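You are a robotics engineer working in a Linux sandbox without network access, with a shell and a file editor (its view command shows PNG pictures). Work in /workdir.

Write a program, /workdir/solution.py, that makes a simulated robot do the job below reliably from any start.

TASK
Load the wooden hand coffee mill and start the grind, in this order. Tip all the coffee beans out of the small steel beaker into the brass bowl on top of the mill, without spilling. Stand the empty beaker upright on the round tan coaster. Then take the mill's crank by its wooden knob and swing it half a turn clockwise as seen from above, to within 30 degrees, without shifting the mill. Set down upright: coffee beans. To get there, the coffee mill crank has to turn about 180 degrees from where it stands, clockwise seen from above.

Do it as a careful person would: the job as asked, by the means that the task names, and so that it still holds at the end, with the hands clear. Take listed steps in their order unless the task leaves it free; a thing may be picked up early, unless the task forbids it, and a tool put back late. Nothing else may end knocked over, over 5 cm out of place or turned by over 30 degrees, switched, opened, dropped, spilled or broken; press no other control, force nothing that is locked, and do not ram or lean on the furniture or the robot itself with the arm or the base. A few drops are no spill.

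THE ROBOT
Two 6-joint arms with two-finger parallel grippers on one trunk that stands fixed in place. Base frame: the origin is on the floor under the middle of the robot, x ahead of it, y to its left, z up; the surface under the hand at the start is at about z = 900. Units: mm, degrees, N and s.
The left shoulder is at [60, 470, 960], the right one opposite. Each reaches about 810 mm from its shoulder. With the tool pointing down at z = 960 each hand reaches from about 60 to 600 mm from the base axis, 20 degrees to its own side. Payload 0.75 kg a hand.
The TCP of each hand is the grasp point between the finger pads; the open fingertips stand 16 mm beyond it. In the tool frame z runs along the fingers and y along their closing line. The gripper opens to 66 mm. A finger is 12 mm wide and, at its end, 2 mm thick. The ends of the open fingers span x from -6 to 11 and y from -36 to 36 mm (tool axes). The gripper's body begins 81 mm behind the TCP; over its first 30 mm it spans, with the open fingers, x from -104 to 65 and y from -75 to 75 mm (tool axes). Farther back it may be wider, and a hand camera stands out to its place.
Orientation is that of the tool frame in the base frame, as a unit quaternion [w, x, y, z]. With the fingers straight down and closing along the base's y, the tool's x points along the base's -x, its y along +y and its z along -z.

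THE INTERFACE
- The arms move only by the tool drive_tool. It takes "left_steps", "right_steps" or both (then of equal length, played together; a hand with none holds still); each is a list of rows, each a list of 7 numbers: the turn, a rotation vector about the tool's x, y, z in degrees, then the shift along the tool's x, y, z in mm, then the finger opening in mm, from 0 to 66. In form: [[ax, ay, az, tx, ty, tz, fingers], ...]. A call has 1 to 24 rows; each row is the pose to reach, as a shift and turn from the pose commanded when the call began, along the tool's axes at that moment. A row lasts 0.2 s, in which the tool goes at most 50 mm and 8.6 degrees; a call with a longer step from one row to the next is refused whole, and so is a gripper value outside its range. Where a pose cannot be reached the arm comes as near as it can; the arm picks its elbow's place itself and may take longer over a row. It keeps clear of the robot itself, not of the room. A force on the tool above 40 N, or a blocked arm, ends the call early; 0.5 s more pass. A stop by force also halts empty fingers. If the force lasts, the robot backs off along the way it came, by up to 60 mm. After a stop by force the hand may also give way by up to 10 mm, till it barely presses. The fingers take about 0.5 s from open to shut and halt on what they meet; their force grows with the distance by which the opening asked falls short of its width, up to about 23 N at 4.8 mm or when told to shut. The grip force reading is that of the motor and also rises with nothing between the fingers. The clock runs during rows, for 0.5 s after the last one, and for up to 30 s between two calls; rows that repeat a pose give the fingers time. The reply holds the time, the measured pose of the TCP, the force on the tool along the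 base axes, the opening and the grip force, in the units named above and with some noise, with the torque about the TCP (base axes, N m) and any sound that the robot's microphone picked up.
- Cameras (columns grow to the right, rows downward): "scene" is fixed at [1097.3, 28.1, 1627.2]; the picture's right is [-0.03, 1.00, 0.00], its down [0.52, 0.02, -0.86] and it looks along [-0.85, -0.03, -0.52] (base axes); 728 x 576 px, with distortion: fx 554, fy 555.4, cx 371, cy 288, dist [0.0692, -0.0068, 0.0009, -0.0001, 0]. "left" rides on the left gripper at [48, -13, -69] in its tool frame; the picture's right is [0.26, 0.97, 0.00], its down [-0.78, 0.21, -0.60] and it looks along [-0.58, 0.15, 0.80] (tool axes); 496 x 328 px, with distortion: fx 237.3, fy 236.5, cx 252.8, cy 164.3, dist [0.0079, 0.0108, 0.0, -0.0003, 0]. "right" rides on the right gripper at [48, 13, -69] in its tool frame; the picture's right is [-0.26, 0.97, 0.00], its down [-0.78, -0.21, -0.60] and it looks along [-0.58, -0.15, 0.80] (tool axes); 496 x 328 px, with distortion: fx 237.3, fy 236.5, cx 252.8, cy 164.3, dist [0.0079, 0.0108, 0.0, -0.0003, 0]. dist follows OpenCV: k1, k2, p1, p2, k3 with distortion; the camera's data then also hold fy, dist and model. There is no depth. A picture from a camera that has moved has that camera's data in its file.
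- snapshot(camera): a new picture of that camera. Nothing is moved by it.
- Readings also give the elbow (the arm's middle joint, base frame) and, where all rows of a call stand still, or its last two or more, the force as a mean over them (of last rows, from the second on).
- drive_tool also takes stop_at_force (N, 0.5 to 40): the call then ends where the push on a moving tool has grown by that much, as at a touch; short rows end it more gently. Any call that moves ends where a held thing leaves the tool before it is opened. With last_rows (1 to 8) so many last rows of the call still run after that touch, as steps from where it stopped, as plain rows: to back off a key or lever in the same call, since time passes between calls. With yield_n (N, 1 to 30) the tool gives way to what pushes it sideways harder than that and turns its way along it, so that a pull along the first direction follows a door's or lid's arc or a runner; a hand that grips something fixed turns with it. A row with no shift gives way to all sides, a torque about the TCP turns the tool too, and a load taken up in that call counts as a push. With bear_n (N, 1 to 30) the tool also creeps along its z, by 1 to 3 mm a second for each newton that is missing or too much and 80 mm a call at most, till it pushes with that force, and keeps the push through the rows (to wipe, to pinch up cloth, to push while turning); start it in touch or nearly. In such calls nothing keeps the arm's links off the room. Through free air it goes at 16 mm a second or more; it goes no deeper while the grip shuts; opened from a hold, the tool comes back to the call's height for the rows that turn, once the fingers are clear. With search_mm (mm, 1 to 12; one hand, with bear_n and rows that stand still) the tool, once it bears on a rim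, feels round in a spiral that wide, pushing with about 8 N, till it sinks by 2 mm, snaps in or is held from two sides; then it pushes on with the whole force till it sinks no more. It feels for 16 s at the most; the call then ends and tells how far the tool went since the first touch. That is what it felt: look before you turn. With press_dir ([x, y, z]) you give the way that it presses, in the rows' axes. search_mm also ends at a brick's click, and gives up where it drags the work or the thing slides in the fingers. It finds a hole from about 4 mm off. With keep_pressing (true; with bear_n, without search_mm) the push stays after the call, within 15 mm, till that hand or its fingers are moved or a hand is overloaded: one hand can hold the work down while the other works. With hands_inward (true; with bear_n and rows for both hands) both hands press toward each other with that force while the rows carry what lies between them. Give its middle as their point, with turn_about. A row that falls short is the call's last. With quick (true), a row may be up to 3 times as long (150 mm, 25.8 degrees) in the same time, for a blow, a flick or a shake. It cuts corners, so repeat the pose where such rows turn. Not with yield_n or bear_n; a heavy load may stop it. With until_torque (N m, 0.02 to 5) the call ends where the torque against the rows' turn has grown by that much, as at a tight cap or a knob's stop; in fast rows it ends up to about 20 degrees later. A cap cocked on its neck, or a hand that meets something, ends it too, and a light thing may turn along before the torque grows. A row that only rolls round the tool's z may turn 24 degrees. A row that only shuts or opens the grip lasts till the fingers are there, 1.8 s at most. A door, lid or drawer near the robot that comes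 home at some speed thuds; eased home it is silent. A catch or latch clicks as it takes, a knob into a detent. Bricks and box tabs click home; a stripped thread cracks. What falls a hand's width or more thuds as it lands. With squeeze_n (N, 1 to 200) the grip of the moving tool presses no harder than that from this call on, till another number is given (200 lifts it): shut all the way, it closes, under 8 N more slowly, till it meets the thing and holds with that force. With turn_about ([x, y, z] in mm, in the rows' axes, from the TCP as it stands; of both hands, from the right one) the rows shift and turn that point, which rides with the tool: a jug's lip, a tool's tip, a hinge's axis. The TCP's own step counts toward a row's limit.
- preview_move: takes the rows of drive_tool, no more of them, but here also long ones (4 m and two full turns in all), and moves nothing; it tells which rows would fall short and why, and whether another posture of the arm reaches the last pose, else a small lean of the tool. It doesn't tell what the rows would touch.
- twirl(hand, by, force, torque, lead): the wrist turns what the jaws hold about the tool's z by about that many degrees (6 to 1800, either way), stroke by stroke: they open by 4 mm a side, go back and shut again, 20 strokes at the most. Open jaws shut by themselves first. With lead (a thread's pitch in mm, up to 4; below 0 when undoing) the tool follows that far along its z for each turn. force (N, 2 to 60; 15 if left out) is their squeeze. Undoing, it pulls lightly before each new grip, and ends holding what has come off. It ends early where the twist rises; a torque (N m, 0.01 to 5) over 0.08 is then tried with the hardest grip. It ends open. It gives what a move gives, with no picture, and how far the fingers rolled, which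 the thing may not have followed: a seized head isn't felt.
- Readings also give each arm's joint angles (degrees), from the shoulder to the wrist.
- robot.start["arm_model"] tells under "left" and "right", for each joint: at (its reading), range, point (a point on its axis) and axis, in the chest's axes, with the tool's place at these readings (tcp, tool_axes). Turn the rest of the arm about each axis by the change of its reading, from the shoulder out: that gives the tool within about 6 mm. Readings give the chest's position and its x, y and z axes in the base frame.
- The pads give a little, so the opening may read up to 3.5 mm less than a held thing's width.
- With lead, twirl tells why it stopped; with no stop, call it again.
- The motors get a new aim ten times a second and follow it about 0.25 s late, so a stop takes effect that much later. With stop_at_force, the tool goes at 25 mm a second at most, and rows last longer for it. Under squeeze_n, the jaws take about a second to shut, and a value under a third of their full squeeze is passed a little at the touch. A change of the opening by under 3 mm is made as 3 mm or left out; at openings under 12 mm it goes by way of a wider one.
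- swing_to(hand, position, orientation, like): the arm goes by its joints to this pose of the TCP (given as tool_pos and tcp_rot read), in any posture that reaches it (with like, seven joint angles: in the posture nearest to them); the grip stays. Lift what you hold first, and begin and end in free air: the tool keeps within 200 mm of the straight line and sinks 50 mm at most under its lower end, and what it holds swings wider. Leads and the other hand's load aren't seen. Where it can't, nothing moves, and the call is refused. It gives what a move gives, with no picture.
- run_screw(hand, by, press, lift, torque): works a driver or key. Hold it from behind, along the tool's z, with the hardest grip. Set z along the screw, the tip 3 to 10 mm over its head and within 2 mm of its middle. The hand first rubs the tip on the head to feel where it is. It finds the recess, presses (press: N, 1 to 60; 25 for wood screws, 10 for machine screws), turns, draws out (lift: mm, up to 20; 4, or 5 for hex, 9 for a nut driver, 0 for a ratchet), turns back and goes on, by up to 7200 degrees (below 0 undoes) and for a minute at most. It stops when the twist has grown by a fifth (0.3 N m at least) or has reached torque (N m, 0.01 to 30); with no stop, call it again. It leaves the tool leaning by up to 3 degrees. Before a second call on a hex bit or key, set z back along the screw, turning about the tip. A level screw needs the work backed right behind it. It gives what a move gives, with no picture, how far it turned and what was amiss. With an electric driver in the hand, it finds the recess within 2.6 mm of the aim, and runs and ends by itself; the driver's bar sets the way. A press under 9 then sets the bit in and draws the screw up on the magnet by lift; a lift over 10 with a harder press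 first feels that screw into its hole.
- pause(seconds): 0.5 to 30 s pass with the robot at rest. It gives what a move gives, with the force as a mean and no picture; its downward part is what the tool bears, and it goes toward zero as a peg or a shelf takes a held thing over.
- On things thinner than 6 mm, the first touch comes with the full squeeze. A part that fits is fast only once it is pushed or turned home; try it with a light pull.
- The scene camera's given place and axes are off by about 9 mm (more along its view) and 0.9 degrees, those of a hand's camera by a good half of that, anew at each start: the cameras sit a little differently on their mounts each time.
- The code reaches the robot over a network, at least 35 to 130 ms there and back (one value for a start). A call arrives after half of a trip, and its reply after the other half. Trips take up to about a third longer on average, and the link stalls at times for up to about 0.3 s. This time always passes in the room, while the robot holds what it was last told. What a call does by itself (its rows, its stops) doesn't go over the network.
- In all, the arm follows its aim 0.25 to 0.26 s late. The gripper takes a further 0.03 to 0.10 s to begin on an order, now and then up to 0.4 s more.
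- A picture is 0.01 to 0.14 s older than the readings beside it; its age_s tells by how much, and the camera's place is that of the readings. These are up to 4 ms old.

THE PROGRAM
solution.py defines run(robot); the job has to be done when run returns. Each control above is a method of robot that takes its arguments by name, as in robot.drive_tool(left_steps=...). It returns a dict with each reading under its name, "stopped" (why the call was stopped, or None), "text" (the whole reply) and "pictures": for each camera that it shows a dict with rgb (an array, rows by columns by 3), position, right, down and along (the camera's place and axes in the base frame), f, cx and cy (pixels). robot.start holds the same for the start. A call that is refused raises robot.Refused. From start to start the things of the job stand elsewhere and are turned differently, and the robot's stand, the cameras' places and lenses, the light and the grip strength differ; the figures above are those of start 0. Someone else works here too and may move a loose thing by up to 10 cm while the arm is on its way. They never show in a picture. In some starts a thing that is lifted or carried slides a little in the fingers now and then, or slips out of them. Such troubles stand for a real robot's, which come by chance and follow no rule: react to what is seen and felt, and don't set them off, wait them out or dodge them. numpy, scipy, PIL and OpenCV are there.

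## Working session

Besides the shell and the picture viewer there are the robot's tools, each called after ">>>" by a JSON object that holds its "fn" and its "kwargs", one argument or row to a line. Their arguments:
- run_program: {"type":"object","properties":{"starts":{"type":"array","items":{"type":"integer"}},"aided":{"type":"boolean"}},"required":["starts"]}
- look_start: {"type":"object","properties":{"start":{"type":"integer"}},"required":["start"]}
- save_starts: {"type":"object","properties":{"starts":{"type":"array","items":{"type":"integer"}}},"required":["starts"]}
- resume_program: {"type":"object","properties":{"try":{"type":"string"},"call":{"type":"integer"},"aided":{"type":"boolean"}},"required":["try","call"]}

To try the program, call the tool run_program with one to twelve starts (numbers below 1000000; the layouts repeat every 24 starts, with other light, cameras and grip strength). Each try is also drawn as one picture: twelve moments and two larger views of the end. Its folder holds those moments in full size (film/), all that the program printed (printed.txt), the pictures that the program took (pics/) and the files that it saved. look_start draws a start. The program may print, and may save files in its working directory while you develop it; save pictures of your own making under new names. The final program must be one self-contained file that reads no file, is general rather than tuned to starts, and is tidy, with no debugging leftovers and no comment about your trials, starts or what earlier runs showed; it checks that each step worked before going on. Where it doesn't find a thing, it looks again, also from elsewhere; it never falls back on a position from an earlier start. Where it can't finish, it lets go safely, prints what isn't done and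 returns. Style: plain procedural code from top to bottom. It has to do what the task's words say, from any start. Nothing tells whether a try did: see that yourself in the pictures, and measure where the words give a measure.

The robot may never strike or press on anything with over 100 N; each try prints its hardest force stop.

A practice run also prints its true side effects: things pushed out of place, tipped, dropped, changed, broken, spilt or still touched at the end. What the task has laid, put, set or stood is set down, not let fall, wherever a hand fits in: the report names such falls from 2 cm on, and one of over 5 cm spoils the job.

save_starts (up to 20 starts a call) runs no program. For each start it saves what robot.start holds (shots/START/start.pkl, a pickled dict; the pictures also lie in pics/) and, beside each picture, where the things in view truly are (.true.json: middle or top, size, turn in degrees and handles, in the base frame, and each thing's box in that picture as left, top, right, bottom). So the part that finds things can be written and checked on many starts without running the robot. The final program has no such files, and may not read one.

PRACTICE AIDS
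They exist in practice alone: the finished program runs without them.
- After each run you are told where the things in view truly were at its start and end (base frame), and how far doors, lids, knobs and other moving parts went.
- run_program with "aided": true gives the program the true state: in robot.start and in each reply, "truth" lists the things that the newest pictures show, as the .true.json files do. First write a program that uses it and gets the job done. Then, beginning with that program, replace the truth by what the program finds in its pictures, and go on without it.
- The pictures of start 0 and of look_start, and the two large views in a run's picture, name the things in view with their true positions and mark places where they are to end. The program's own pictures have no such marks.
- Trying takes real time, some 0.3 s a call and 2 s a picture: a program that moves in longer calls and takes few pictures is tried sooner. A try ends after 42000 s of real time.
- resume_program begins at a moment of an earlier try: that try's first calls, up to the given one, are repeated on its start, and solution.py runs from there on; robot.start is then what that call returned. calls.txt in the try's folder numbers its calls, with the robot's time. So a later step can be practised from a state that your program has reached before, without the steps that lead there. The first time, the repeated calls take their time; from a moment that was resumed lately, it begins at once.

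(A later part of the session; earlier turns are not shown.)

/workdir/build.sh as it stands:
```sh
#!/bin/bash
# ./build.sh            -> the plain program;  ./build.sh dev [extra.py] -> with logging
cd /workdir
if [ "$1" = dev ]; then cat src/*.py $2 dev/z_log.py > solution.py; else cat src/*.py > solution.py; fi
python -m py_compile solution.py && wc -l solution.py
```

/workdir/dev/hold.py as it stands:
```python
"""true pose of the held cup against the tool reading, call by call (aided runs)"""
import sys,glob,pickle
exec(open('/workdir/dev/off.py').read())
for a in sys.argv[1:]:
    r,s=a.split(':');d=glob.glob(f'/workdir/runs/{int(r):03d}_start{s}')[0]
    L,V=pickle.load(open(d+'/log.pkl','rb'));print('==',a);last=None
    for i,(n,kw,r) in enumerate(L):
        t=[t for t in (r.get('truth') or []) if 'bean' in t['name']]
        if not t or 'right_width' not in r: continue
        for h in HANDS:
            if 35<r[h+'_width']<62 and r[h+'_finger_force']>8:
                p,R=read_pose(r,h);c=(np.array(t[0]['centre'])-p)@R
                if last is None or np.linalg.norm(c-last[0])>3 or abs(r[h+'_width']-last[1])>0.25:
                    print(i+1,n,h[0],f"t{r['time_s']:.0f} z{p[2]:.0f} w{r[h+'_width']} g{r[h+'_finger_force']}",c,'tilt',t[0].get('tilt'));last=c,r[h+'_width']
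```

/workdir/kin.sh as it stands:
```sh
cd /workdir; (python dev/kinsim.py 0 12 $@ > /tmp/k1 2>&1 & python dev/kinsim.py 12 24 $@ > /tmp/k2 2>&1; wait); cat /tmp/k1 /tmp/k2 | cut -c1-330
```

```bash
cd /workdir && export OMP_NUM_THREADS=1 OPENBLAS_NUM_THREADS=1; ./build.sh dev && time ./kin.sh 100 1
```

```text
1594 solution.py
0 coaster[345 121]|gripR 27 0/23|pourR 7|pourL -44||POUR -65/40/0 g7 q3 54|setR 23|setL 26|down@345,121|R15/45|R14/45|R13/44|R15/42 | gap 33 n 88
1 mill[423  35]|gripR 27 0/23|pourR 5|pourL -42||POUR -75/50/0 g7 q3 59|setR -144|setL 23|gripL 24 64/23|HO|setL 24|setR -145|down@332,288|L14/60|L16/62|L15/65 | gap 29 n 101
2 cup[ 321 -337]|gripR 25 -80/23|pourR 6|pourL -28||POUR -51/40/0 g7 q3 56|setR 23|setL 25|down@418,123|R16/60|R14/59|R17/59 | gap 28 n 80
3 cup[ 384 -142]|gripR 28 0/23|pourR 3|pourL -10||POUR -46/50/0 g5 q3 50|setR 24|setL 26|down@306,115|R13/36|R13/47|R13/46|R16/45 | gap 33 n 88
4 coaster[352 126]|gripR 24 -80/23|pourR 3|pourL -7||POUR -48/40/0 g6 q3 56|setR 23|setL 26|down@352,126|R16/60|R14/59|R17/58 | gap 28 n 80
5 mill[467 -31]|gripR 28 0/23|pourR -2|pourL -4||POUR -47/50/0 g6 q3 46|setR 23|setL 25|down@358,194|R14/45|R13/44|R14/43|R16/43 | gap 33 n 88
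6 cup[ 360 -317]|gripR 24 -80/23|pourR 7|pourL -22||POUR -58/40/0 g7 q3 60|setR 25|setL 26|down@292,65|R16/60|R14/59|R16/59 | gap 28 n 79
7 mill[405 -76]|gripR 27 0/23|pourR 6|pourL -82||POUR -78/30/0 g7 q3 61|setR 22|setL 26|down@377,112|R17/60|R15/60|R15/59 | gap 33 n 79
8 mill[ 438 -172]|gripR 24 72/23|pourR 7|pourL -105||POUR -84/20/0 g7 q3 64|setR 22|setL 25|down@410,50|R17/60|R16/60|R15/59 | gap 28 n 80
9 cup[ 539 -302]|gripR 27 0/23|pourR 3|pourL -5||POUR -44/60/0 g6 q3 51|setR -145|setL 25|gripL 27 0/23|HO|setL 26|setR -145|down@500,177|L12/36|L12/30|R12/41|R13/39|R15/38 | gap 33 n 124
10 cup[ 368 -343]|gripR 24 -80/23|pourR 5|pourL -45|[swing r gap 7 ends 66 7]||POUR -50/60/0 g7 q3 68|setR 23|setL 25|[swing r gap 7 ends 7 124]|down@478,123|R8/36|R13/36|R13/52|R15/49 | gap 11 n 93
11 cup[ 498 -350]|gripR 28 0/23|pourR 5|pourL -11||POUR -51/50/0 g7 q3 54|setR 26|setL 25|down@291,13|R13/45|R13/45|R13/44|R15/42 | gap 33 n 88
12 mill[ 460 -119]|gripR 25 -80/23|pourR 7|pourL -70||POUR -78/30/0 g7 q3 58|setR -145|setL 23|gripL 28 0/23|HO|setL 23|setR -145|down@312,261|R17/60|R15/60|R15/59 | gap 28 n 107
13 mill[543 -17]|gripR 28 0/23|pourR 2|pourL -8||POUR -47/60/0 g6 q3 45|setR -145|setL 26|gripL 27 0/23|HO|setL 27|setR -145|down@445,233|L9/22|R10/23|R11/23|R12/37|R13/36|R15/35 | gap 29 n 135
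14 mill[453   2]|gripR 25 -80/23|pourR 5|pourL -14||POUR -55/50/0 g7 q3 52|setR 11|setL 26|gripL 24 64/23|HO|setL 26|setR 6|down@374,132|L13/45|L13/35|L14/36|L13/36|L13/35 | gap 28 n 122
15 cup[ 293 -393]|gripR 25 -80/23|pourR 5|pourL -13||POUR -48/50/0 g7 q3 51|setR 23|setL 26|down@392,166|R13/36|R13/47|R13/46|R16/45 | gap 28 n 90
16 mill[552 -86]|gripR 26 0/23|pourR 6|pourL -72||POUR -70/50/0 g7 q3 48|setR 24|setL 26|down@321,89|R10/22|R13/39|R13/39|R12/38|R15/36 | gap 30 n 93
17 coaster[449 160]|gripR 24 -80/23|pourR 5|pourL -14||POUR -52/40/0 g7 q3 50|setR 19|setL 26|down@450,160|R16/60|R14/59|R17/58 | gap 28 n 78
18 cup[ 376 -247]|gripR 26 0/23|pourR 5|pourL -13||POUR -48/60/0 g6 q3 54|setR -145|setL 26|gripL 27 0/23|HO|setL 27|setR -145|down@416,217|L13/45|L13/35|L12/36|L13/36|L12/34 | gap 28 n 121
19 cup[ 358 -313]|gripR 24 -80/23|pourR -29|pourL -0|gripL 26 0/23|HO|pourL -0|pourR -29|up|POUR -110/50/0 g5 q3 44|setL 24|setR 22|down@331,205|L16/60|L16/61|L15/61 | gap 28 n 102
20 coaster[375   9]|gripR 27 0/23|pourR 5|pourL -47||POUR -70/60/0 g7 q3 52|setR 25|setL 24|down@375,9|L7/22|R5/24|R12/23|R12/38|R12/37|R14/34 | gap 26 n 113
21 cup[ 353 -308]|gripR 24 -80/23|pourR 7|pourL -79||POUR -84/30/0 g7 q3 55|setR 21|setL 23|down@507,72|R17/60|R15/60|R15/59 | gap 28 n 78
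22 coaster[352 169]|gripR 25 -80/23|pourR 5|pourL -102||POUR -84/30/0 g7 q3 54|setR 23|setL 26|down@352,169|R16/60|R15/60|R14/59 | gap 28 n 80
23 mill[533 -26]|gripR 27 0/23|pourR 4|pourL -14||POUR -49/60/0 g7 q3 52|setR 5|setL 26|gripL 27 0/23|HO|setL 27|setR 3|down@425,206|R7/36|R12/35|R12/34|R13/34|R15/33 | gap 33 n 122
real	1m24.896s
user	2m32.785s
sys	0m3.872s
```

>>> {"fn": "run_program", "kwargs": {
  "starts": [21,22,23,9,18,20,1,25],
  "aided": true
}}

```text
start 21: the program ran to its end; ended at 233 s after 147 calls; force stops 0; side effects: none; picture: runs/021_start21/film.png
truly, at the start (base frame, mm): coffee bean cup middle [423.0, -270.0, 943.0], turned 96.0 degrees; coffee mill middle [469.0, -118.0, 992.0], turned 105.0 degrees; coaster middle [507.0, 72.0, 903.0], turned 134.0 degrees; coffee mill crank middle [492.0, -69.0, 1113.0], turned to 40.0 degrees (shut 0.0, open 360.0); egg cup middle [330.0, -696.0, 924.0], turned 90.0 degrees; water jug middle [581.0, -442.0, 975.0], turned -100.0 degrees; kitchen scale tare button middle [569.0, 295.0, 919.0], slid to -0.0 (shut 0.0, open 2.0); wooden spoon middle [560.0, -690.0, 908.0], turned -87.0 degrees; kitchen scale middle [655.0, 350.0, 909.0], turned -90.0 degrees
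truly, at the end (base frame, mm): coffee bean cup middle [508.0, 72.0, 950.0], turned 82.0 degrees; coffee mill middle [469.0, -118.0, 992.0], turned 105.0 degrees; coaster middle [507.0, 72.0, 904.0], turned 134.0 degrees; coffee mill crank middle [452.0, -170.0, 1114.0], turned to 213.2 degrees (shut 0.0, open 360.0); egg cup middle [330.0, -696.0, 924.0], turned 90.0 degrees; water jug middle [581.0, -442.0, 975.0], turned -100.0 degrees; kitchen scale tare button middle [569.0, 295.0, 919.0], slid to -0.0 (shut 0.0, open 2.0); wooden spoon middle [560.0, -690.0, 908.0], turned -87.0 degrees; kitchen scale middle [655.0, 350.0, 909.0], turned -90.0 degrees
truly, parts that move: coffee mill crank turns from 0 (shut) to 360 (open) degrees: 40 at the start, 40 to 213.2 on the way, 213.2 at the end; kitchen scale tare button slides from 0 (shut) to 2 (open) mm: -0 at the start, -0 to -0 on the way, -0 at the end; soda maker button slides from 0 (shut) to 12 (open) mm: -0 at the start, -0 to -0 on the way, -0 at the end
Done: the beans are in the mill, the beaker stands on the coaster and the crank is turned.

start 22: the program ran to its end; ended at 244 s after 150 calls; force stops 0; side effects: none; picture: runs/021_start22/film.png
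truly, at the start (base frame, mm): coffee bean cup middle [284.0, -250.0, 943.0], turned 128.0 degrees; coffee mill middle [458.0, -71.0, 992.0], turned 119.0 degrees; coaster middle [321.0, 108.0, 903.0], turned 80.0 degrees; coffee mill crank middle [469.0, -18.0, 1113.0], turned to 40.0 degrees (shut 0.0, open 360.0); egg cup middle [330.0, -650.0, 924.0], turned 90.0 degrees; water jug middle [581.0, -392.0, 975.0], turned -100.0 degrees; kitchen scale tare button middle [569.0, 345.0, 919.0], slid to -0.0 (shut 0.0, open 2.0); wooden spoon middle [560.0, -640.0, 908.0], turned -87.0 degrees; kitchen scale middle [655.0, 400.0, 909.0], turned -90.0 degrees
truly, at the end (base frame, mm): coffee bean cup middle [321.0, 111.0, 950.0], turned 174.0 degrees; coffee mill middle [458.0, -71.0, 992.0], turned 119.0 degrees; coaster middle [321.0, 108.0, 904.0], turned 80.0 degrees; coffee mill crank middle [448.0, -125.0, 1114.0], turned to 219.2 degrees (shut 0.0, open 360.0); egg cup middle [330.0, -650.0, 924.0], turned 90.0 degrees; water jug middle [581.0, -392.0, 975.0], turned -100.0 degrees; kitchen scale tare button middle [569.0, 345.0, 919.0], slid to -0.0 (shut 0.0, open 2.0); wooden spoon middle [560.0, -640.0, 908.0], turned -87.0 degrees; kitchen scale middle [655.0, 400.0, 909.0], turned -90.0 degrees
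truly, parts that move: coffee mill crank turns from 0 (shut) to 360 (open) degrees: 40 at the start, 40 to 219.2 on the way, 219.2 at the end; kitchen scale tare button slides from 0 (shut) to 2 (open) mm: -0 at the start, -0 to -0 on the way, -0 at the end
Done: the beans are in the mill, the beaker stands on the coaster and the crank is turned.

start 23: the program ran to its end; ended at 841 s after 594 calls; force stops 0; side effects: none; picture: runs/021_start23/film.png
truly, at the start (base frame, mm): coffee bean cup middle [312.0, -156.0, 943.0], turned 86.0 degrees; coffee mill middle [476.0, -47.0, 992.0], turned 72.0 degrees; coaster middle [425.0, 206.0, 903.0], turned 33.0 degrees; coffee mill crank middle [522.0, -18.0, 1113.0], turned to 40.0 degrees (shut 0.0, open 360.0); egg cup middle [278.0, -500.0, 924.0], turned 90.0 degrees; water jug middle [581.0, -392.0, 975.0], turned -100.0 degrees; kitchen scale tare button middle [569.0, 345.0, 919.0], slid to -0.0 (shut 0.0, open 2.0); wooden spoon middle [560.0, -640.0, 908.0], turned -87.0 degrees; kitchen scale middle [655.0, 400.0, 909.0], turned -90.0 degrees
truly, at the end (base frame, mm): coffee bean cup middle [312.0, -156.0, 943.0], turned 86.0 degrees; coffee mill middle [476.0, -47.0, 992.0], turned 72.0 degrees; coaster middle [425.0, 206.0, 903.0], turned 33.0 degrees; coffee mill crank middle [522.0, -18.0, 1113.0], turned to 40.0 degrees (shut 0.0, open 360.0); egg cup middle [278.0, -500.0, 924.0], turned 90.0 degrees; water jug middle [581.0, -392.0, 975.0], turned -100.0 degrees; kitchen scale tare button middle [569.0, 345.0, 919.0], slid to -0.0 (shut 0.0, open 2.0); wooden spoon middle [560.0, -640.0, 908.0], turned -87.0 degrees; kitchen scale middle [655.0, 400.0, 909.0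], turned -90.0 degrees
truly, parts that move: coffee mill crank turns from 0 (shut) to 360 (open) degrees: 40 at the start, 40 to 40 on the way, 40 at the end; kitchen scale tare button slides from 0 (shut) to 2 (open) mm: -0 at the start, -0 to -0 on the way, -0 at the end
Trouble while trying to tip the beans into the mill: the beaker cannot be picked up.
Trouble while trying to tip the beans into the mill: the beaker cannot be picked up.
Trouble while trying to tip the beans into the mill: the beaker cannot be picked up.
Trouble while trying to tip the beans into the mill: the beaker cannot be picked up.
Trouble while trying to tip the beans into the mill: the beaker cannot be picked up.
Trouble while trying to tip the beans into the mill: the beaker cannot be picked up.
Not done: tip the beans into the mill; stand the beaker on the coaster; swing the crank half a turn; check that the beaker is still in place.

start 9: the program ran to its end; ended at 377 s after 239 calls; force stops 0; side effects: none; picture: runs/021_start9/film.png
truly, at the start (base frame, mm): coffee bean cup middle [492.0, -229.0, 943.0], turned 179.0 degrees; coffee mill middle [503.0, 7.0, 992.0], turned 71.0 degrees; coaster middle [500.0, 177.0, 903.0], turned 128.0 degrees; coffee mill crank middle [550.0, 35.0, 1113.0], turned to 40.0 degrees (shut 0.0, open 360.0); egg cup middle [380.0, -518.0, 924.0], turned 90.0 degrees; kitchen scale tare button middle [619.0, 445.0, 919.0], slid to -0.0 (shut 0.0, open 2.0); wooden spoon middle [610.0, -540.0, 908.0], turned -87.0 degrees; water jug middle [631.0, -292.0, 975.0], turned -100.0 degrees
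truly, at the end (base frame, mm): coffee bean cup middle [498.0, 174.0, 950.0], turned -124.0 degrees; coffee mill middle [503.0, 7.0, 992.0], turned 71.0 degrees; coaster middle [500.0, 177.0, 904.0], turned 128.0 degrees; coffee mill crank middle [458.0, -24.0, 1114.0], turned to 216.4 degrees (shut 0.0, open 360.0); egg cup middle [380.0, -518.0, 924.0], turned 90.0 degrees; wooden spoon middle [610.0, -540.0, 908.0], turned -87.0 degrees; water jug middle [631.0, -292.0, 975.0], turned -100.0 degrees
truly, parts that move: coffee mill crank turns from 0 (shut) to 360 (open) degrees: 40 at the start, 40 to 216.4 on the way, 216.4 at the end; kitchen scale tare button slides from 0 (shut) to 2 (open) mm: -0 at the start, -0 to -0 on the way, -0 at the end; soda maker button slides from 0 (shut) to 12 (open) mm: -0 at the start, -0 to -0 on the way, -0 at the end
Done: the beans are in the mill, the beaker stands on the coaster and the crank is turned.

start 18: the program ran to its end; ended at 382 s after 230 calls; force stops 0; side effects: none; picture: runs/021_start18/film.png
truly, at the start (base frame, mm): coffee bean cup middle [317.0, -223.0, 943.0], turned -103.0 degrees; coffee mill middle [498.0, 33.0, 992.0], turned 87.0 degrees; coaster middle [416.0, 217.0, 903.0], turned 170.0 degrees; coffee mill crank middle [535.0, 73.0, 1113.0], turned to 40.0 degrees (shut 0.0, open 360.0); egg cup middle [330.0, -493.0, 924.0], turned 90.0 degrees; kitchen scale tare button middle [569.0, 395.0, 919.0], slid to -0.0 (shut 0.0, open 2.0); water jug middle [581.0, -342.0, 975.0], turned -100.0 degrees; wooden spoon middle [560.0, -590.0, 908.0], turned -87.0 degrees; kitchen scale middle [655.0, 450.0, 909.0], turned -90.0 degrees
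truly, at the end (base frame, mm): coffee bean cup middle [417.0, 218.0, 950.0], turned 9.0 degrees; coffee mill middle [498.0, 33.0, 992.0], turned 87.0 degrees; coaster middle [416.0, 217.0, 904.0], turned 170.0 degrees; coffee mill crank middle [461.0, -7.0, 1113.0], turned to 219.0 degrees (shut 0.0, open 360.0); egg cup middle [330.0, -493.0, 924.0], turned 90.0 degrees; water jug middle [581.0, -342.0, 975.0], turned -100.0 degrees; kitchen scale tare button middle [569.0, 395.0, 919.0], slid to -0.0 (shut 0.0, open 2.0); wooden spoon middle [560.0, -590.0, 908.0], turned -87.0 degrees; kitchen scale middle [655.0, 450.0, 909.0], turned -90.0 degrees
truly, parts that move: coffee mill crank turns from 0 (shut) to 360 (open) degrees: 40 at the start, 40 to 219 on the way, 219 at the end; kitchen scale tare button slides from 0 (shut) to 2 (open) mm: -0 at the start, -0 to -0 on the way, -0 at the end; front pasta roll turns from 0 (shut) to 360 (open) degrees: 0 at the start, 0 to 0 on the way, 0 at the end; soda maker button slides from 0 (shut) to 12 (open) mm: -0 at the start, -0 to -0 on the way, -0 at the end
Done: the beans are in the mill, the beaker stands on the coaster and the crank is turned.

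start 20: the program ran to its end; ended at 340 s after 204 calls; force stops 0; side effects: none; picture: runs/021_start20/film.png
truly, at the start (base frame, mm): coffee bean cup middle [490.0, -185.0, 943.0], turned -32.0 degrees; coffee mill middle [555.0, -50.0, 992.0], turned 90.0 degrees; coaster middle [420.0, 74.0, 903.0], turned -178.0 degrees; coffee mill crank middle [590.0, -8.0, 1113.0], turned to 40.0 degrees (shut 0.0, open 360.0); egg cup middle [415.0, -600.0, 924.0], turned 90.0 degrees; water jug middle [631.0, -492.0, 975.0], turned -100.0 degrees
truly, at the end (base frame, mm): coffee bean cup middle [417.0, 76.0, 950.0], turned -8.0 degrees; coffee mill middle [555.0, -50.0, 992.0], turned 90.0 degrees; coaster middle [420.0, 74.0, 904.0], turned -178.0 degrees; coffee mill crank middle [522.0, -93.0, 1114.0], turned to 217.5 degrees (shut 0.0, open 360.0); egg cup middle [415.0, -600.0, 924.0], turned 90.0 degrees; water jug middle [631.0, -492.0, 975.0], turned -100.0 degrees
truly, parts that move: coffee mill crank turns from 0 (shut) to 360 (open) degrees: 40 at the start, 39.9 to 217.5 on the way, 217.5 at the end; kitchen scale tare button slides from 0 (shut) to 2 (open) mm: -0 at the start, -0 to -0 on the way, -0 at the end; soda maker button slides from 0 (shut) to 12 (open) mm: -0 at the start, -0 to -0 on the way, -0 at the end
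Done: the beans are in the mill, the beaker stands on the coaster and the crank is turned.

start 1: the program ran to its end; ended at 297 s after 251 calls; force stops 0; side effects: bean cup tipped; bean cup was dropped, not set down; picture: runs/021_start1/film.png
truly, at the start (base frame, mm): coffee bean cup middle [522.0, -192.0, 943.0], turned 81.0 degrees; coffee mill middle [480.0, -33.0, 992.0], turned 119.0 degrees; coaster middle [332.0, 288.0, 903.0], turned 89.0 degrees; coffee mill crank middle [490.0, 21.0, 1113.0], turned to 40.0 degrees (shut 0.0, open 360.0); egg cup middle [358.0, -550.0, 924.0], turned 90.0 degrees; water jug middle [581.0, -442.0, 975.0], turned -100.0 degrees; kitchen scale tare button middle [569.0, 295.0, 919.0], slid to -0.0 (shut 0.0, open 2.0); wooden spoon middle [560.0, -690.0, 908.0], turned -87.0 degrees; kitchen scale middle [655.0, 350.0, 909.0], turned -90.0 degrees
truly, at the end (base frame, mm): coffee bean cup middle [336.0, -169.0, 929.0], turned 74.0 degrees; coffee mill middle [480.0, -33.0, 992.0], turned 119.0 degrees; coaster middle [332.0, 288.0, 903.0], turned 89.0 degrees; coffee mill crank middle [490.0, 21.0, 1113.0], turned to 40.0 degrees (shut 0.0, open 360.0); egg cup middle [358.0, -550.0, 924.0], turned 90.0 degrees; water jug middle [581.0, -442.0, 975.0], turned -100.0 degrees; kitchen scale tare button middle [569.0, 295.0, 919.0], slid to -0.0 (shut 0.0, open 2.0); wooden spoon middle [560.0, -690.0, 908.0], turned -87.0 degrees
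truly, parts that move: coffee mill crank turns from 0 (shut) to 360 (open) degrees: 40 at the start, 40 to 40 on the way, 40 at the end; kitchen scale tare button slides from 0 (shut) to 2 (open) mm: -0 at the start, -0 to -0 on the way, -0 at the end; soda maker button slides from 0 (shut) to 12 (open) mm: -0 at the start, -0 to -0 on the way, -0 at the end
Trouble while trying to tip the beans into the mill: stopped (right hand): the held thing left the tool; the commanded pose is now the measured one.
Trouble while trying to tip the beans into the mill: the cup is nowhere to be seen.
Trouble while trying to tip the beans into the mill: the cup is nowhere to be seen.
Trouble while trying to tip the beans into the mill: the cup is nowhere to be seen.
Trouble while trying to tip the beans into the mill: the cup is nowhere to be seen.
Trouble while trying to tip the beans into the mill: the cup is nowhere to be seen.
Not done: tip the beans into the mill; stand the beaker on the coaster; swing the crank half a turn; check that the beaker is still in place.

start 25: the program ran to its end; ended at 348 s after 230 calls; force stops 0; side effects: none; picture: runs/021_start25/film.png
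truly, at the start (base frame, mm): coffee bean cup middle [522.0, -192.0, 943.0], turned 81.0 degrees; coffee mill middle [480.0, -33.0, 992.0], turned 119.0 degrees; coaster middle [332.0, 288.0, 903.0], turned 89.0 degrees; coffee mill crank middle [490.0, 21.0, 1113.0], turned to 40.0 degrees (shut 0.0, open 360.0); egg cup middle [358.0, -550.0, 924.0], turned 90.0 degrees; water jug middle [581.0, -442.0, 975.0], turned -100.0 degrees; kitchen scale tare button middle [569.0, 295.0, 919.0], slid to -0.0 (shut 0.0, open 2.0); wooden spoon middle [560.0, -690.0, 908.0], turned -87.0 degrees; kitchen scale middle [655.0, 350.0, 909.0], turned -90.0 degrees
truly, at the end (base frame, mm): coffee bean cup middle [334.0, 288.0, 950.0], turned 58.0 degrees; coffee mill middle [480.0, -33.0, 992.0], turned 119.0 degrees; coaster middle [332.0, 288.0, 904.0], turned 89.0 degrees; coffee mill crank middle [475.0, -87.0, 1114.0], turned to 215.2 degrees (shut 0.0, open 360.0); egg cup middle [358.0, -550.0, 924.0], turned 90.0 degrees; water jug middle [581.0, -442.0, 975.0], turned -100.0 degrees; kitchen scale tare button middle [569.0, 295.0, 919.0], slid to -0.0 (shut 0.0, open 2.0); wooden spoon middle [560.0, -690.0, 908.0], turned -87.0 degrees; kitchen scale middle [655.0, 350.0, 909.0], turned -90.0 degrees
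truly, parts that move: coffee mill crank turns from 0 (shut) to 360 (open) degrees: 40 at the start, 40 to 215.2 on the way, 215.2 at the end; kitchen scale tare button slides from 0 (shut) to 2 (open) mm: -0 at the start, -0 to -0 on the way, -0 at the end; soda maker button slides from 0 (shut) to 12 (open) mm: -0 at the start, -0 to -0 on the way, -0 at the end
Done: the beans are in the mill, the beaker stands on the coaster and the crank is turned.
```

```bash
cd /workdir && python dev/sum.py 21 | cut -c1-330; ./lg 21 23 | head -60
```

```text
1 n251 grips1 strokes0 g29.0 w 54.3 51.6 49.8 | Fcup.48#9r:check_hold STOP38:left Fcup.25#10s:find Fcup.38#11r:survey Fcup.20#12r:survey Fcup.20#13l:survey Fcup.26#14l:survey Fcup.18#15l:survey Fcup.33#16r:survey Fcup.33#17r:survey Fcup.23#18l:survey Fcup.22#19l:survey Fcup.25#20l:survey Fcup.26#21s:find
9 n239 grips2 strokes6 g27.6 w 54.4 |
18 n230 grips2 strokes6 g19.8 w 54.4 53.2 52.2 50.9 50.1 54.8 55.8 | Ecup18#9r:check_hold Ecup13#10l:load_mill Ecup14#11r:check_hold Mcup14#20r:check_hold Mcup29#24l:check_hold STOP142:left
20 n204 grips1 strokes6 g22.9 w 54.8 | Mmill17#3l:inspect_mill
21 n147 grips1 strokes3 g32.3 w 54.3 |
22 n150 grips1 strokes3 g32.8 w 54.6 |
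23 n594 grips0 strokes0 g32.8 w | Fcup.33#6r:pick_cup Fcup.34#9r:pick_cup Fcup.33#12r:pick_cup Fcup.31#15r:pick_cup Fcup.38#18r:pick_cup Fcup.38#21r:pick_cup Fcup.34#24r:pick_cup Fcup.36#27r:pick_cup Fcup.36#30r:pick_cup Fcup.37#33r:pick_cup Fcup.35#36r:pick_cup Fcup.36#39r:pick_cup Fcup.36#42r:pick_cup Fcup.36#45r:pick_cup
25 n230 grips2 strokes5 g32.9 w 54.3 | Fcoaster.55#44l:on_coaster Fcoaster.50#45l:on_coaster
mounts {'left': np.float64(0.97), 'right': np.float64(1.0)}
 picture 0 scene load_mill/survey/find
 adopt mill q0.65 sh1.00 su3 at [481.2 -52.3 900. ] moved [481.2 -52.3 0. ] err [ 5.2 -5.3 0. ] -17.8
 picture 1 scene load_mill/survey/find
 adopt cup q0.91 sh1.00 su0 at [ 319. -161.6 899.9] moved [ 319. -161.6 -0.1] err [ 7. -5.6 -0.6] tilt 0/0 
 picture 2 scene load_mill/survey/find
 adopt coaster q0.90 sh1.00 su0 at [430.3 201. 900. ] moved [430.3 201. 0. ] err [ 5.3 -5. 0.5] 
7 t10.0 look/travel/swing l n0 pos[ 417.4 43.2 1230. ] q[ -47 14 52 -10 65 -144] w65.9 g0.1
 picture 3 left inspect_mill/inspect/look
 poor mill q0.34 sh1.00 su6
 adopt mill q0.62 sh1.00 su4 at [473.1 -52. 900. ] moved [-8.6 -0.6 0. ] err [-2.9 -5. 0. ] -17.4
 adopt crank q0.92 sh1.00 su1 at [ 529.5 -11.2 1124. ] moved [-13.5 40.8 0. ] err 2.5 [-6.5 -1.2 0. ] now 40.0 34.2
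 adopt coaster q0.73 sh0.96 su2 at [416.4 202.2 900. ] moved [-2.5 0.2 0. ] err [-8.6 -3.8 0.5] 
10 t15.4 rest/travel/swing l n0 pos[ 307. 474. 1158.] q[ 0 -19 91 2 107 3] w65.9 g0.0
11 t17.3 look/travel/swing r n0 pos[ 262.9 -227.9 1093.7] q[ 46 -16 101 7 83 -7] w65.9 g0.1
 picture 4 right pick_cup/inspect/look
 poor cup q0.39 sh1.00 su4
 poor cup q0.44 sh1.00 su3
 adopt cup q0.84 sh1.00 su3 at [ 313.3 -159.2 900.2] moved [4.9 3.1 0.2] err [ 1.3 -3.2 -0.3] tilt 0/0 
 poor mill q0.33 sh0.99 su13
 adopt mill q0.56 sh0.99 su3 at [473.7 -49.1 900. ] moved [-0.7 -1.5 0. ] err [-2.3 -2.1 0. ] -17.2
14 t22.5 pick_cup/travel/swing r n0 pos[ 227.3 -265.4 1089.9] q[ 50 -56 147 1 24 2] w65.9 g0.0
15 t24.1 pick_cup/travel/swing r n0 pos[ 273.8 -213.5 971.7] q[ 50 -24 157 -1 -20 4] w65.9 g0.0
 picture 5 right load_mill/take_cup/pick_cup
 poor cup q0.36 sh0.73 su0
 poor cup q0.47 sh1.00 su61
 adopt cup q0.78 sh0.79 su13 at [ 312.6 -156.8 899.6] moved [ 0.2 4.2 -0.4] err [ 0.6 -0.8 -0.9] tilt 0/0 
18 t27.6 take_cup/pick_cup/glide r n6 pos[ 302.4 -198.5 961. ] q[ 49 -15 153 3 -24 -1] w65.9 g0.2
 picture 6 right load_mill/take_cup/pick_cup
 poor cup q0.33 sh0.71 su0
 poor cup q0.46 sh0.55 su66
 poor cup q0.24 sh0.61 su43
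 poor cup q0.21 sh0.63 su21
 FAIL cup q0.33 sh0.71 su0 at [ 312.6 -156.8 899.6] moved [0. 0. 0.] err [ 0.6 -0.8 -0.9] tilt 0/0 
21 t30.5 load_mill/take_cup/pick_cup r n4 pos[ 283.7 -222. 968.2] q[ 48 -23 157 2 -19 0] w65.9 g0.1
22 t32.4 look/travel/swing r n0 pos[ 236. -274. 1090.1] q[ 48 -57 147 2 25 0] w65.9 g0.1
23 t34.4 look/travel/swing r n0 pos[ 268.3 -229.8 1095.3] q[ 44 -14 100 9 85 -7] w65.9 g0.0
 picture 7 right pick_cup/inspect/look
 adopt cup q0.83 sh1.00 su2 at [ 312.6 -157. 899.6] moved [-0.1 -0.1 -0. ] err [ 0.6 -1. -0.9] tilt 0/0 
 poor mill q0.27 sh0.99 su37
 adopt mill q0.56 sh1.00 su6 at [474.8 -46.7 900. ] moved [-0.5 -0.1 0. ] err [-1.2 0.3 0. ] -17.9
26 t39.7 pick_cup/travel/swing r n0 pos[ 232.8 -267.1 1088.4] q[ 48 -56 146 4 24 -2] w65.9 g0.0
27 t41.3 pick_cup/travel/swing r n0 pos[ 282.3 -217.4 970.1] q[ 49 -23 156 0 -19 2] w65.9 g0.1
 picture 8 right load_mill/take_cup/pick_cup
 poor cup q0.37 sh1.00 su48
 adopt cup q0.77 sh0.76 su2 at [ 312.1 -156.3 899.6] moved [ 0.1 0.5 -0.1] err [ 0.1 -0.3 -0.9] tilt 0/0 
30 t44.5 take_cup/pick_cup/glide r n5 pos[ 302.5 -197.9 960.5] q[ 49 -15 153 2 -24 0] w65.9 g0.1
 picture 9 right load_mill/take_cup/pick_cup
 poor cup q0.34 sh0.71 su0
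 poor cup q0.26 sh0.73 su12
 poor cup q0.30 sh0.73 su33
 poor cup q0.27 sh0.71 su5
 FAIL cup q0.34 sh0.71 su0 at [ 312.1 -156.3 899.6] moved [0. 0. 0.] err [ 0.1 -0.3 -0.9] tilt 0/0 
33 t47.4 load_mill/take_cup/pick_cup r n3 pos[ 285.2 -218.7 966.8] q[ 49 -22 156 3 -19 -1] w65.9 g0.0
34 t49.4 look/travel/swing r n0 pos[ 236. -270.5 1088.9] q[ 48 -56 147 2 24 -1] w65.9 g0.1
35 t51.4 look/travel/swing r n0 pos[ 267.9 -228.9 1095. ] q[ 44 -14 99 9 85 -7] w65.9 g0.1
 picture 10 right pick_cup/inspect/look
 poor cup q0.26 sh1.00 su6
 poor cup q0.24 sh1.00 su15
 adopt cup q0.84 sh1.00 su2 at [ 312.1 -156.5 899.5] moved [-0.1 -0.2 -0.1] err [ 0.1 -0.5 -1. ] tilt 0/0 
```

```bash
cd /workdir && W=190 ./lg 21 1 | grep -v poor | head -130; python dev/hold.py 21:1
```

```text
mounts {'left': np.float64(0.99), 'right': np.float64(1.0)}
 picture 0 scene load_mill/survey/find
 adopt mill q0.61 sh1.00 su2 at [494.3 -45. 900. ] moved [494.3 -45. 0. ] err [ 14.3 -12. 0. ] 29.3
 picture 1 scene load_mill/survey/find
 adopt cup q0.86 sh1.00 su3 at [ 534.7 -200.4 899.8] moved [ 534.7 -200.4 -0.2] err [12.7 -8.4 -0.7] tilt 0/0 
 picture 2 scene load_mill/survey/find
 adopt coaster q0.86 sh1.00 su1 at [341.6 272.7 900. ] moved [341.6 272.7 0. ] err [ 9.6 -15.3 0.5] 
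7 t9.5 look/travel/swing l n0 pos[ 433.2 41.8 1208.9] q[ -46 15 55 -10 61 -144] w66.0 g0.0
 picture 3 left inspect_mill/inspect/look
 adopt mill q0.60 sh0.98 su2 at [484.3 -33.3 900. ] moved [-5.7 7.4 0. ] err [ 4.3 -0.3 0. ] 29.5
 adopt crank q0.93 sh1.00 su1 at [ 495.1 37.2 1124. ] moved [-59.1 70.5 0. ] err 0.9 [2.1 1.2 0. ] now 40.0 80.2
10 t14.2 look/travel/swing l n0 pos[ 240.4 304.2 1114.5] q[ -45 -48 127 4 58 -129] w66.0 g0.0
 picture 4 left survey/inspect/look
 adopt coaster q0.76 sh1.00 su4 at [336. 287.1 900. ] moved [2. 5. 0.] err [ 4. -0.9 0.5] 
13 t18.1 rest/travel/swing l n0 pos[ 297.8 467.8 1158.3] q[ 0 -20 91 -1 109 -4] w66.0 g0.0
14 t19.6 look/travel/swing r n0 pos[ 464.9 -230.5 1094.3] q[28 15 65 7 88 -5] w66.0 g0.0
 picture 5 right pick_cup/inspect/look
 adopt cup q0.89 sh1.00 su1 at [ 526.3 -191.7 899.9] moved [-2.4 -1.9 -0. ] err [ 4.3 0.3 -0.6] tilt 0/0 
17 t24.1 pick_cup/travel/swing r n0 pos[ 411. -262.7 1020.6] q[ 31 -16 139 1 -9 0] w66.0 g0.0
18 t25.3 pick_cup/travel/swing r n0 pos[ 471. -227.4 974.6] q[ 31 3 130 0 -20 1] w66.0 g0.0
 picture 6 right load_mill/take_cup/pick_cup
 adopt cup q0.86 sh0.74 su3 at [ 523.4 -193.3 900. ] moved [-2.9 -1.6 0.2] err [ 1.4 -1.3 -0.5] tilt 0/0 
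21 t28.2 take_cup/pick_cup/glide r n5 pos[ 486.7 -210.4 966. ] q[ 31 8 126 -1 -22 4] w66.0 g0.1
 picture 7 right load_mill/take_cup/pick_cup
 adopt cup q0.95 sh0.76 su0 at [ 523.2 -193.4 900. ] moved [-0.3 -0.2 -0. ] err [ 1.2 -1.4 -0.5] tilt 0/0 
24 t31.4 take_cup/pick_cup/glide r n6 pos[ 519.5 -189. 948.5] q[ 31 16 118 -1 -22 4] w66.0 g0.1
25 t33.0 take_cup/pick_cup/set_fingers r n4 pos[ 520. -188.6 948.3] q[ 31 16 118 0 -22 4] w54.3 g29.1
26 t34.3 pick_cup/shift/glide r n4 pos[ 518.5 -187.1 962.3] q[ 32 14 117 -1 -18 4] w54.3 g28.5
27 t36.1 pick_cup/shift/glide r n6 pos[ 519.6 -188.7 997.5] q[ 32 9 115 0 -11 3] w54.3 g29.0
 picture 8 right take_cup/pick_cup/check_hold
 adopt cup q0.90 sh0.79 su0 at [ 521.5 -192.4 950.1] moved [ 0.3 -0.3 0.1] err [ 0.9 -1.2 -0.4] tilt 1/1 [ 0. -0.1 -0.1 -0.1 -0.4 0. ]
30 t39.9 pour/travel/swing r n0 pos[ 519.7 -188.8 1047.7] q[ 32 5 110 0 -2 4] w51.6 g27.5
31 t40.9 pour/travel/swing r n0 pos[ 503.1 -181.8 1119.5] q[ 33 -2 104 0 11 4] w51.6 g27.3
32 swing_to REFUSED it found no way there; nothing moved
33 t42.6 travel/swing/swing r n0 pos[ 546.4 -169.2 1057.8] q[ 25 15 84 33 40 -40] w51.4 g27.2
34 t44.2 travel/swing/swing r n0 pos[ 562.5 -144.3 1069.9] q[ 16 32 64 67 69 -84] w51.4 g26.9
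 picture 9 right pour/still_clear/check_hold
 FAIL cup q0.48 sh0.75 su5 at [ 564.3 -148.1 1025. ] moved [0. 0. 0.] err [-1. -2.8 47.5] tilt 1/24 [ 0. -0.1 -0.1 -0.1 -0.4 0. ]
37 t52.0 put_aside/travel/swing r n0 pos[ 428.3 -230.2 1121.5] q[ 33 -18 121 1 10 2] w49.8 g29.1
38 t53.3 put_aside/travel/swing r n0 pos[ 384.9 -168.3 1054.9] q[ 43 -13 129 -1 -3 4] w0.0 g22.7 stopped=stopped (right hand): the held thing left the tool; the commanded pose is now the mea
39 t55.0 recover/set_fingers r n4 pos[ 385.9 -169.7 1056.5] q[ 43 -13 129 -1 -3 4] w65.8 g0.1
40 t55.9 rest/travel/swing r n0 pos[ 386.4 -169.6 1057.5] q[ 43 -13 129 0 -3 3] w65.8 g0.1
41 t58.9 rest/travel/swing r n0 pos[ 301.2 -469.7 1157.4] q[ 1 -20 91 -1 108 4] w65.8 g0.0
 picture 10 scene load_mill/survey/find
 FAIL cup q0.25 sh0.97 su0 at [ 523.2 -193.4 900. ] moved [0. 0. 0.] err [187.2 -24.4 13.5] tilt 0/87 
44 t61.9 look/travel/swing r n0 pos[ 326.6 -339.9 1180.4] q[ 9 -14 86 26 102 47] w65.8 g0.0
 picture 11 right survey/find/look
 FAIL cup q0.38 sh0.91 su0 at [ 523.2 -193.4 900. ] moved [0. 0. 0.] err [187.2 -24.4 13.5] tilt 0/87 
47 t64.7 rest/travel/swing r n0 pos[ 301.3 -470. 1157. ] q[ 1 -20 91 -1 108 4] w65.8 g0.0
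48 t66.6 look/travel/swing r n0 pos[ 375. -137.4 1178.3] q[35 8 64 28 87 79] w65.8 g0.1
 picture 12 right survey/find/look
 FAIL cup q0.20 sh1.00 su1 at [ 523.2 -193.4 900. ] moved [0. 0. 0.] err [187.2 -24.4 13.5] tilt 0/87 
51 t69.7 rest/travel/swing r n0 pos[ 301.5 -469.9 1157.6] q[ 1 -20 91 -1 108 4] w65.8 g0.1
52 t71.3 look/travel/swing l n0 pos[ 390.3 374.8 1198.7] q[ -1 -5 73 -27 104 -51] w66.0 g0.0
 picture 13 left survey/find/look
 FAIL cup q0.20 sh1.00 su0 at [ 523.2 -193.4 900. ] moved [0. 0. 0.] err [187.2 -24.4 13.5] tilt 0/87 
55 t74.1 rest/travel/swing l n0 pos[ 298.3 471.1 1159. ] q[ 0 -20 91 0 109 -4] w66.0 g0.0
56 t75.6 look/travel/swing l n0 pos[ 333.4 255.4 1199.3] q[-23 -4 72 -27 104 -52] w66.0 g0.0
 picture 14 left survey/find/look
 FAIL cup q0.26 sh0.47 su1 at [ 523.2 -193.4 900. ] moved [0. 0. 0.] err [187.2 -24.4 13.5] tilt 0/87 
59 t78.4 rest/travel/swing l n0 pos[ 298.3 470.7 1159.1] q[ 0 -20 91 0 109 -4] w66.0 g0.0
60 t80.7 look/travel/swing l n0 pos[ 373.6 99.8 1193.1] q[ -40 6 66 -24 75 -110] w66.0 g0.0
 picture 15 left survey/find/look
 FAIL cup q0.18 sh0.89 su0 at [ 523.2 -193.4 900. ] moved [0. 0. 0.] err [187.2 -24.4 13.5] tilt 0/87 
63 t84.1 rest/travel/swing l n0 pos[ 298.5 470.9 1158.5] q[ 0 -20 91 0 109 -4] w66.0 g0.1
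64 t85.5 look/travel/swing r n0 pos[ 249.9 -378. 1134.1] q[ 3 -38 113 24 92 5] w65.8 g0.0
 picture 16 right survey/find/look
 FAIL cup q0.33 sh1.00 su2 at [ 523.2 -193.4 900. ] moved [0. 0. 0.] err [187.2 -24.4 13.5] tilt 0/87 
67 t88.2 rest/travel/swing r n0 pos[ 300.7 -469.9 1158.4] q[ 1 -20 91 -1 108 4] w65.8 g0.0
68 t90.0 look/travel/swing r n0 pos[ 314.4 -182.9 1138.7] q[45 -5 83 7 85 -2] w65.8 g0.0
 picture 17 right survey/find/look
 FAIL cup q0.33 sh0.97 su2 at [ 523.2 -193.4 900. ] moved [0. 0. 0.] err [187.2 -24.4 13.5] tilt 0/87 
71 t93.1 rest/travel/swing r n0 pos[ 301.9 -470.4 1156.9] q[ 0 -19 91 -1 108 4] w65.8 g0.1
72 t94.3 look/travel/swing l n0 pos[ 298.9 389.5 1150.1] q[-12 -29 102 -8 91 3] w66.0 g0.2
 picture 18 left survey/find/look
 FAIL cup q0.23 sh0.55 su0 at [ 523.2 -193.4 900. ] moved [0. 0. 0.] err [187.2 -24.4 13.5] tilt 0/87 
75 t96.8 rest/travel/swing l n0 pos[ 298.2 470.9 1158.4] q[ 0 -20 91 0 109 -4] w66.0 g0.1
76 t98.6 look/travel/swing l n0 pos[ 299.1 348.2 1146.6] q[ 2 -21 104 -40 98 -4] w66.0 g0.0
 picture 19 left survey/find/look
 FAIL cup q0.22 sh0.56 su1 at [ 523.2 -193.4 900. ] moved [0. 0. 0.] err [187.2 -24.4 13.5] tilt 0/87 
79 t101.5 rest/travel/swing l n0 pos[ 298.3 470.9 1158.4] q[ 0 -20 91 0 109 -3] w66.0 g0.0
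80 t103.3 look/travel/swing l n0 pos[ 311.1 149.6 1151. ] q[-48 0 74 -7 89 1] w66.0 g0.0
 picture 20 left survey/find/look
 FAIL cup q0.25 sh0.67 su0 at [ 523.2 -193.4 900. ] moved [0. 0. 0.] err [187.2 -24.4 13.5] tilt 0/87 
83 t106.5 rest/travel/swing l n0 pos[ 298.2 471.2 1158.2] q[ 0 -20 91 0 109 -4] w66.0 g0.0
 picture 21 scene load_mill/survey/find
 FAIL cup q0.26 sh0.97 su0 at [ 523.2 -193.4 900. ] moved [0. 0. 0.] err [187.2 -24.4 13.5] tilt 0/87 
86 t109.6 look/travel/swing r n0 pos[ 326.1 -340.3 1180.1] q[ 9 -15 86 26 102 46] w65.8 g0.1
 picture 22 right survey/find/look
 FAIL cup q0.53 sh0.57 su7 at [ 523.2 -193.4 900. ] moved [0. 0. 0.] err [187.2 -24.4 13.5] tilt 0/87 
89 t112.4 rest/travel/swing r n0 pos[ 301.3 -470.1 1157.7] q[ 0 -20 91 -1 108 4] w65.8 g0.0
90 t114.3 look/travel/swing r n0 pos[ 374.8 -137.7 1178.1] q[35 8 65 28 87 80] w65.8 g0.1
 picture 23 right survey/find/look
 FAIL cup q0.22 sh1.00 su1 at [ 523.2 -193.4 900. ] moved [0. 0. 0.] err [187.2 -24.4 13.5] tilt 0/87 
93 t117.4 rest/travel/swing r n0 pos[ 301.9 -470.5 1157.6] q[ 0 -19 91 0 108 4] w65.8 g0.1
94 t118.9 look/travel/swing l n0 pos[ 389.9 374.6 1198.2] q[ -1 -5 73 -27 104 -51] w66.0 g0.1
 picture 24 left survey/find/look
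 FAIL cup q0.21 sh1.00 su0 at [ 523.2 -193.4 900. ] moved [0. 0. 0.] err [187.2 -24.4 13.5] tilt 0/87 
97 t121.7 rest/travel/swing l n0 pos[ 298.5 470.9 1158.9] q[ 0 -20 91 0 109 -4] w66.0 g0.0
98 t123.2 look/travel/swing l n0 pos[ 333.9 255.1 1198.9] q[-24 -4 72 -27 104 -51] w66.0 g0.0
 picture 25 left survey/find/look
 FAIL cup q0.26 sh0.59 su2 at [ 523.2 -193.4 900. ] moved [0. 0. 0.] err [187.2 -24.4 13.5] tilt 0/87 
101 t126.0 rest/travel/swing l n0 pos[ 298.5 471. 1158.5] q[ 0 -20 91 0 109 -4] w66.0 g0.0
102 t128.3 look/travel/swing l n0 pos[ 373.6 100.2 1193.7] q[ -40 6 66 -24 75 -110] w66.0 g0.0
 picture 26 left survey/find/look
 FAIL cup q0.19 sh0.68 su0 at [ 523.2 -193.4 900. ] moved [0. 0. 0.] err [187.2 -24.4 13.5] tilt 0/87 
105 t131.8 rest/travel/swing l n0 pos[ 297.6 471.2 1158.7] q[ 0 -20 91 0 109 -4] w66.0 g0.1
106 t133.2 look/travel/swing r n0 pos[ 249.7 -377.6 1134.2] q[ 3 -38 113 24 92 5] w65.8 g0.0
 picture 27 right survey/find/look
 FAIL cup q0.30 sh1.00 su3 at [ 523.2 -193.4 900. ] moved [0. 0. 0.] err [187.2 -24.4 13.5] tilt 0/87 
109 t135.9 rest/travel/swing r n0 pos[ 300.8 -469.8 1158.3] q[ 0 -20 91 0 108 4] w65.8 g0.0
110 t137.7 look/travel/swing r n0 pos[ 314.5 -183.2 1138.5] q[45 -5 83 7 85 -2] w65.8 g0.1
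 picture 28 right survey/find/look
 FAIL cup q0.32 sh0.95 su1 at [ 523.2 -193.4 900. ] moved [0. 0. 0.] err [187.2 -24.4 13.5] tilt 0/87 
113 t140.8 rest/travel/swing r n0 pos[ 301.2 -470.4 1157.8] q[ 0 -20 91 -1 108 4] w65.8 g0.1
114 t142.1 look/travel/swing l n0 pos[ 298.5 389.7 1150. ] q[-12 -29 102 -8 91 3] w66.0 g0.1
 picture 29 left survey/find/look
 FAIL cup q0.22 sh0.60 su0 at [ 523.2 -193.4 900. ] moved [0. 0. 0.] err [187.2 -24.4 13.5] tilt 0/87 
117 t144.6 rest/travel/swing l n0 pos[ 298.5 470.4 1158.4] q[ 0 -20 91 0 109 -4] w66.0 g0.0
118 t146.3 look/travel/swing l n0 pos[ 300. 348.6 1146.4] q[ 2 -21 104 -40 98 -4] w66.0 g0.0
 picture 30 left survey/find/look
 FAIL cup q0.22 sh0.54 su0 at [ 523.2 -193.4 900. ] moved [0. 0. 0.] err [187.2 -24.4 13.5] tilt 0/87 
121 t149.2 rest/travel/swing l n0 pos[ 298.5 471.5 1158.7] q[ 0 -20 91 0 109 -3] w66.0 g0.0
122 t151.1 look/travel/swing l n0 pos[ 311.9 150.3 1150.9] q[-48 0 74 -8 89 1] w66.0 g0.1
 picture 31 left survey/find/look
 FAIL cup q0.20 sh0.59 su0 at [ 523.2 -193.4 900. ] moved [0. 0. 0.] err [187.2 -24.4 13.5] tilt 0/87 
125 t154.2 rest/travel/swing l n0 pos[ 298.5 470.4 1158.5] q[ 0 -20 91 0 109 -4] w66.0 g0.1
 picture 32 scene load_mill/survey/find
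 FAIL cup q0.25 sh0.97 su0 at [ 523.2 -193.4 900. ] moved [0. 0. 0.] err [187.2 -24.4 13.5] tilt 0/87 
128 t157.2 look/travel/swing r n0 pos[ 326.7 -340.2 1179.7] q[ 9 -15 86 26 102 46] w65.8 g0.1
== 21:1
25 drive_tool r t33 z948 w54.3 g29.1 [ 4.5 -3.4  2.4] tilt 0
30 swing_to r t40 z1048 w51.6 g27.5 [47.1 -6.5 20.6] tilt 24
36 swing_to r t52 z1122 w49.8 g29.1 [49.4 -6.9 19.7] tilt 26
```

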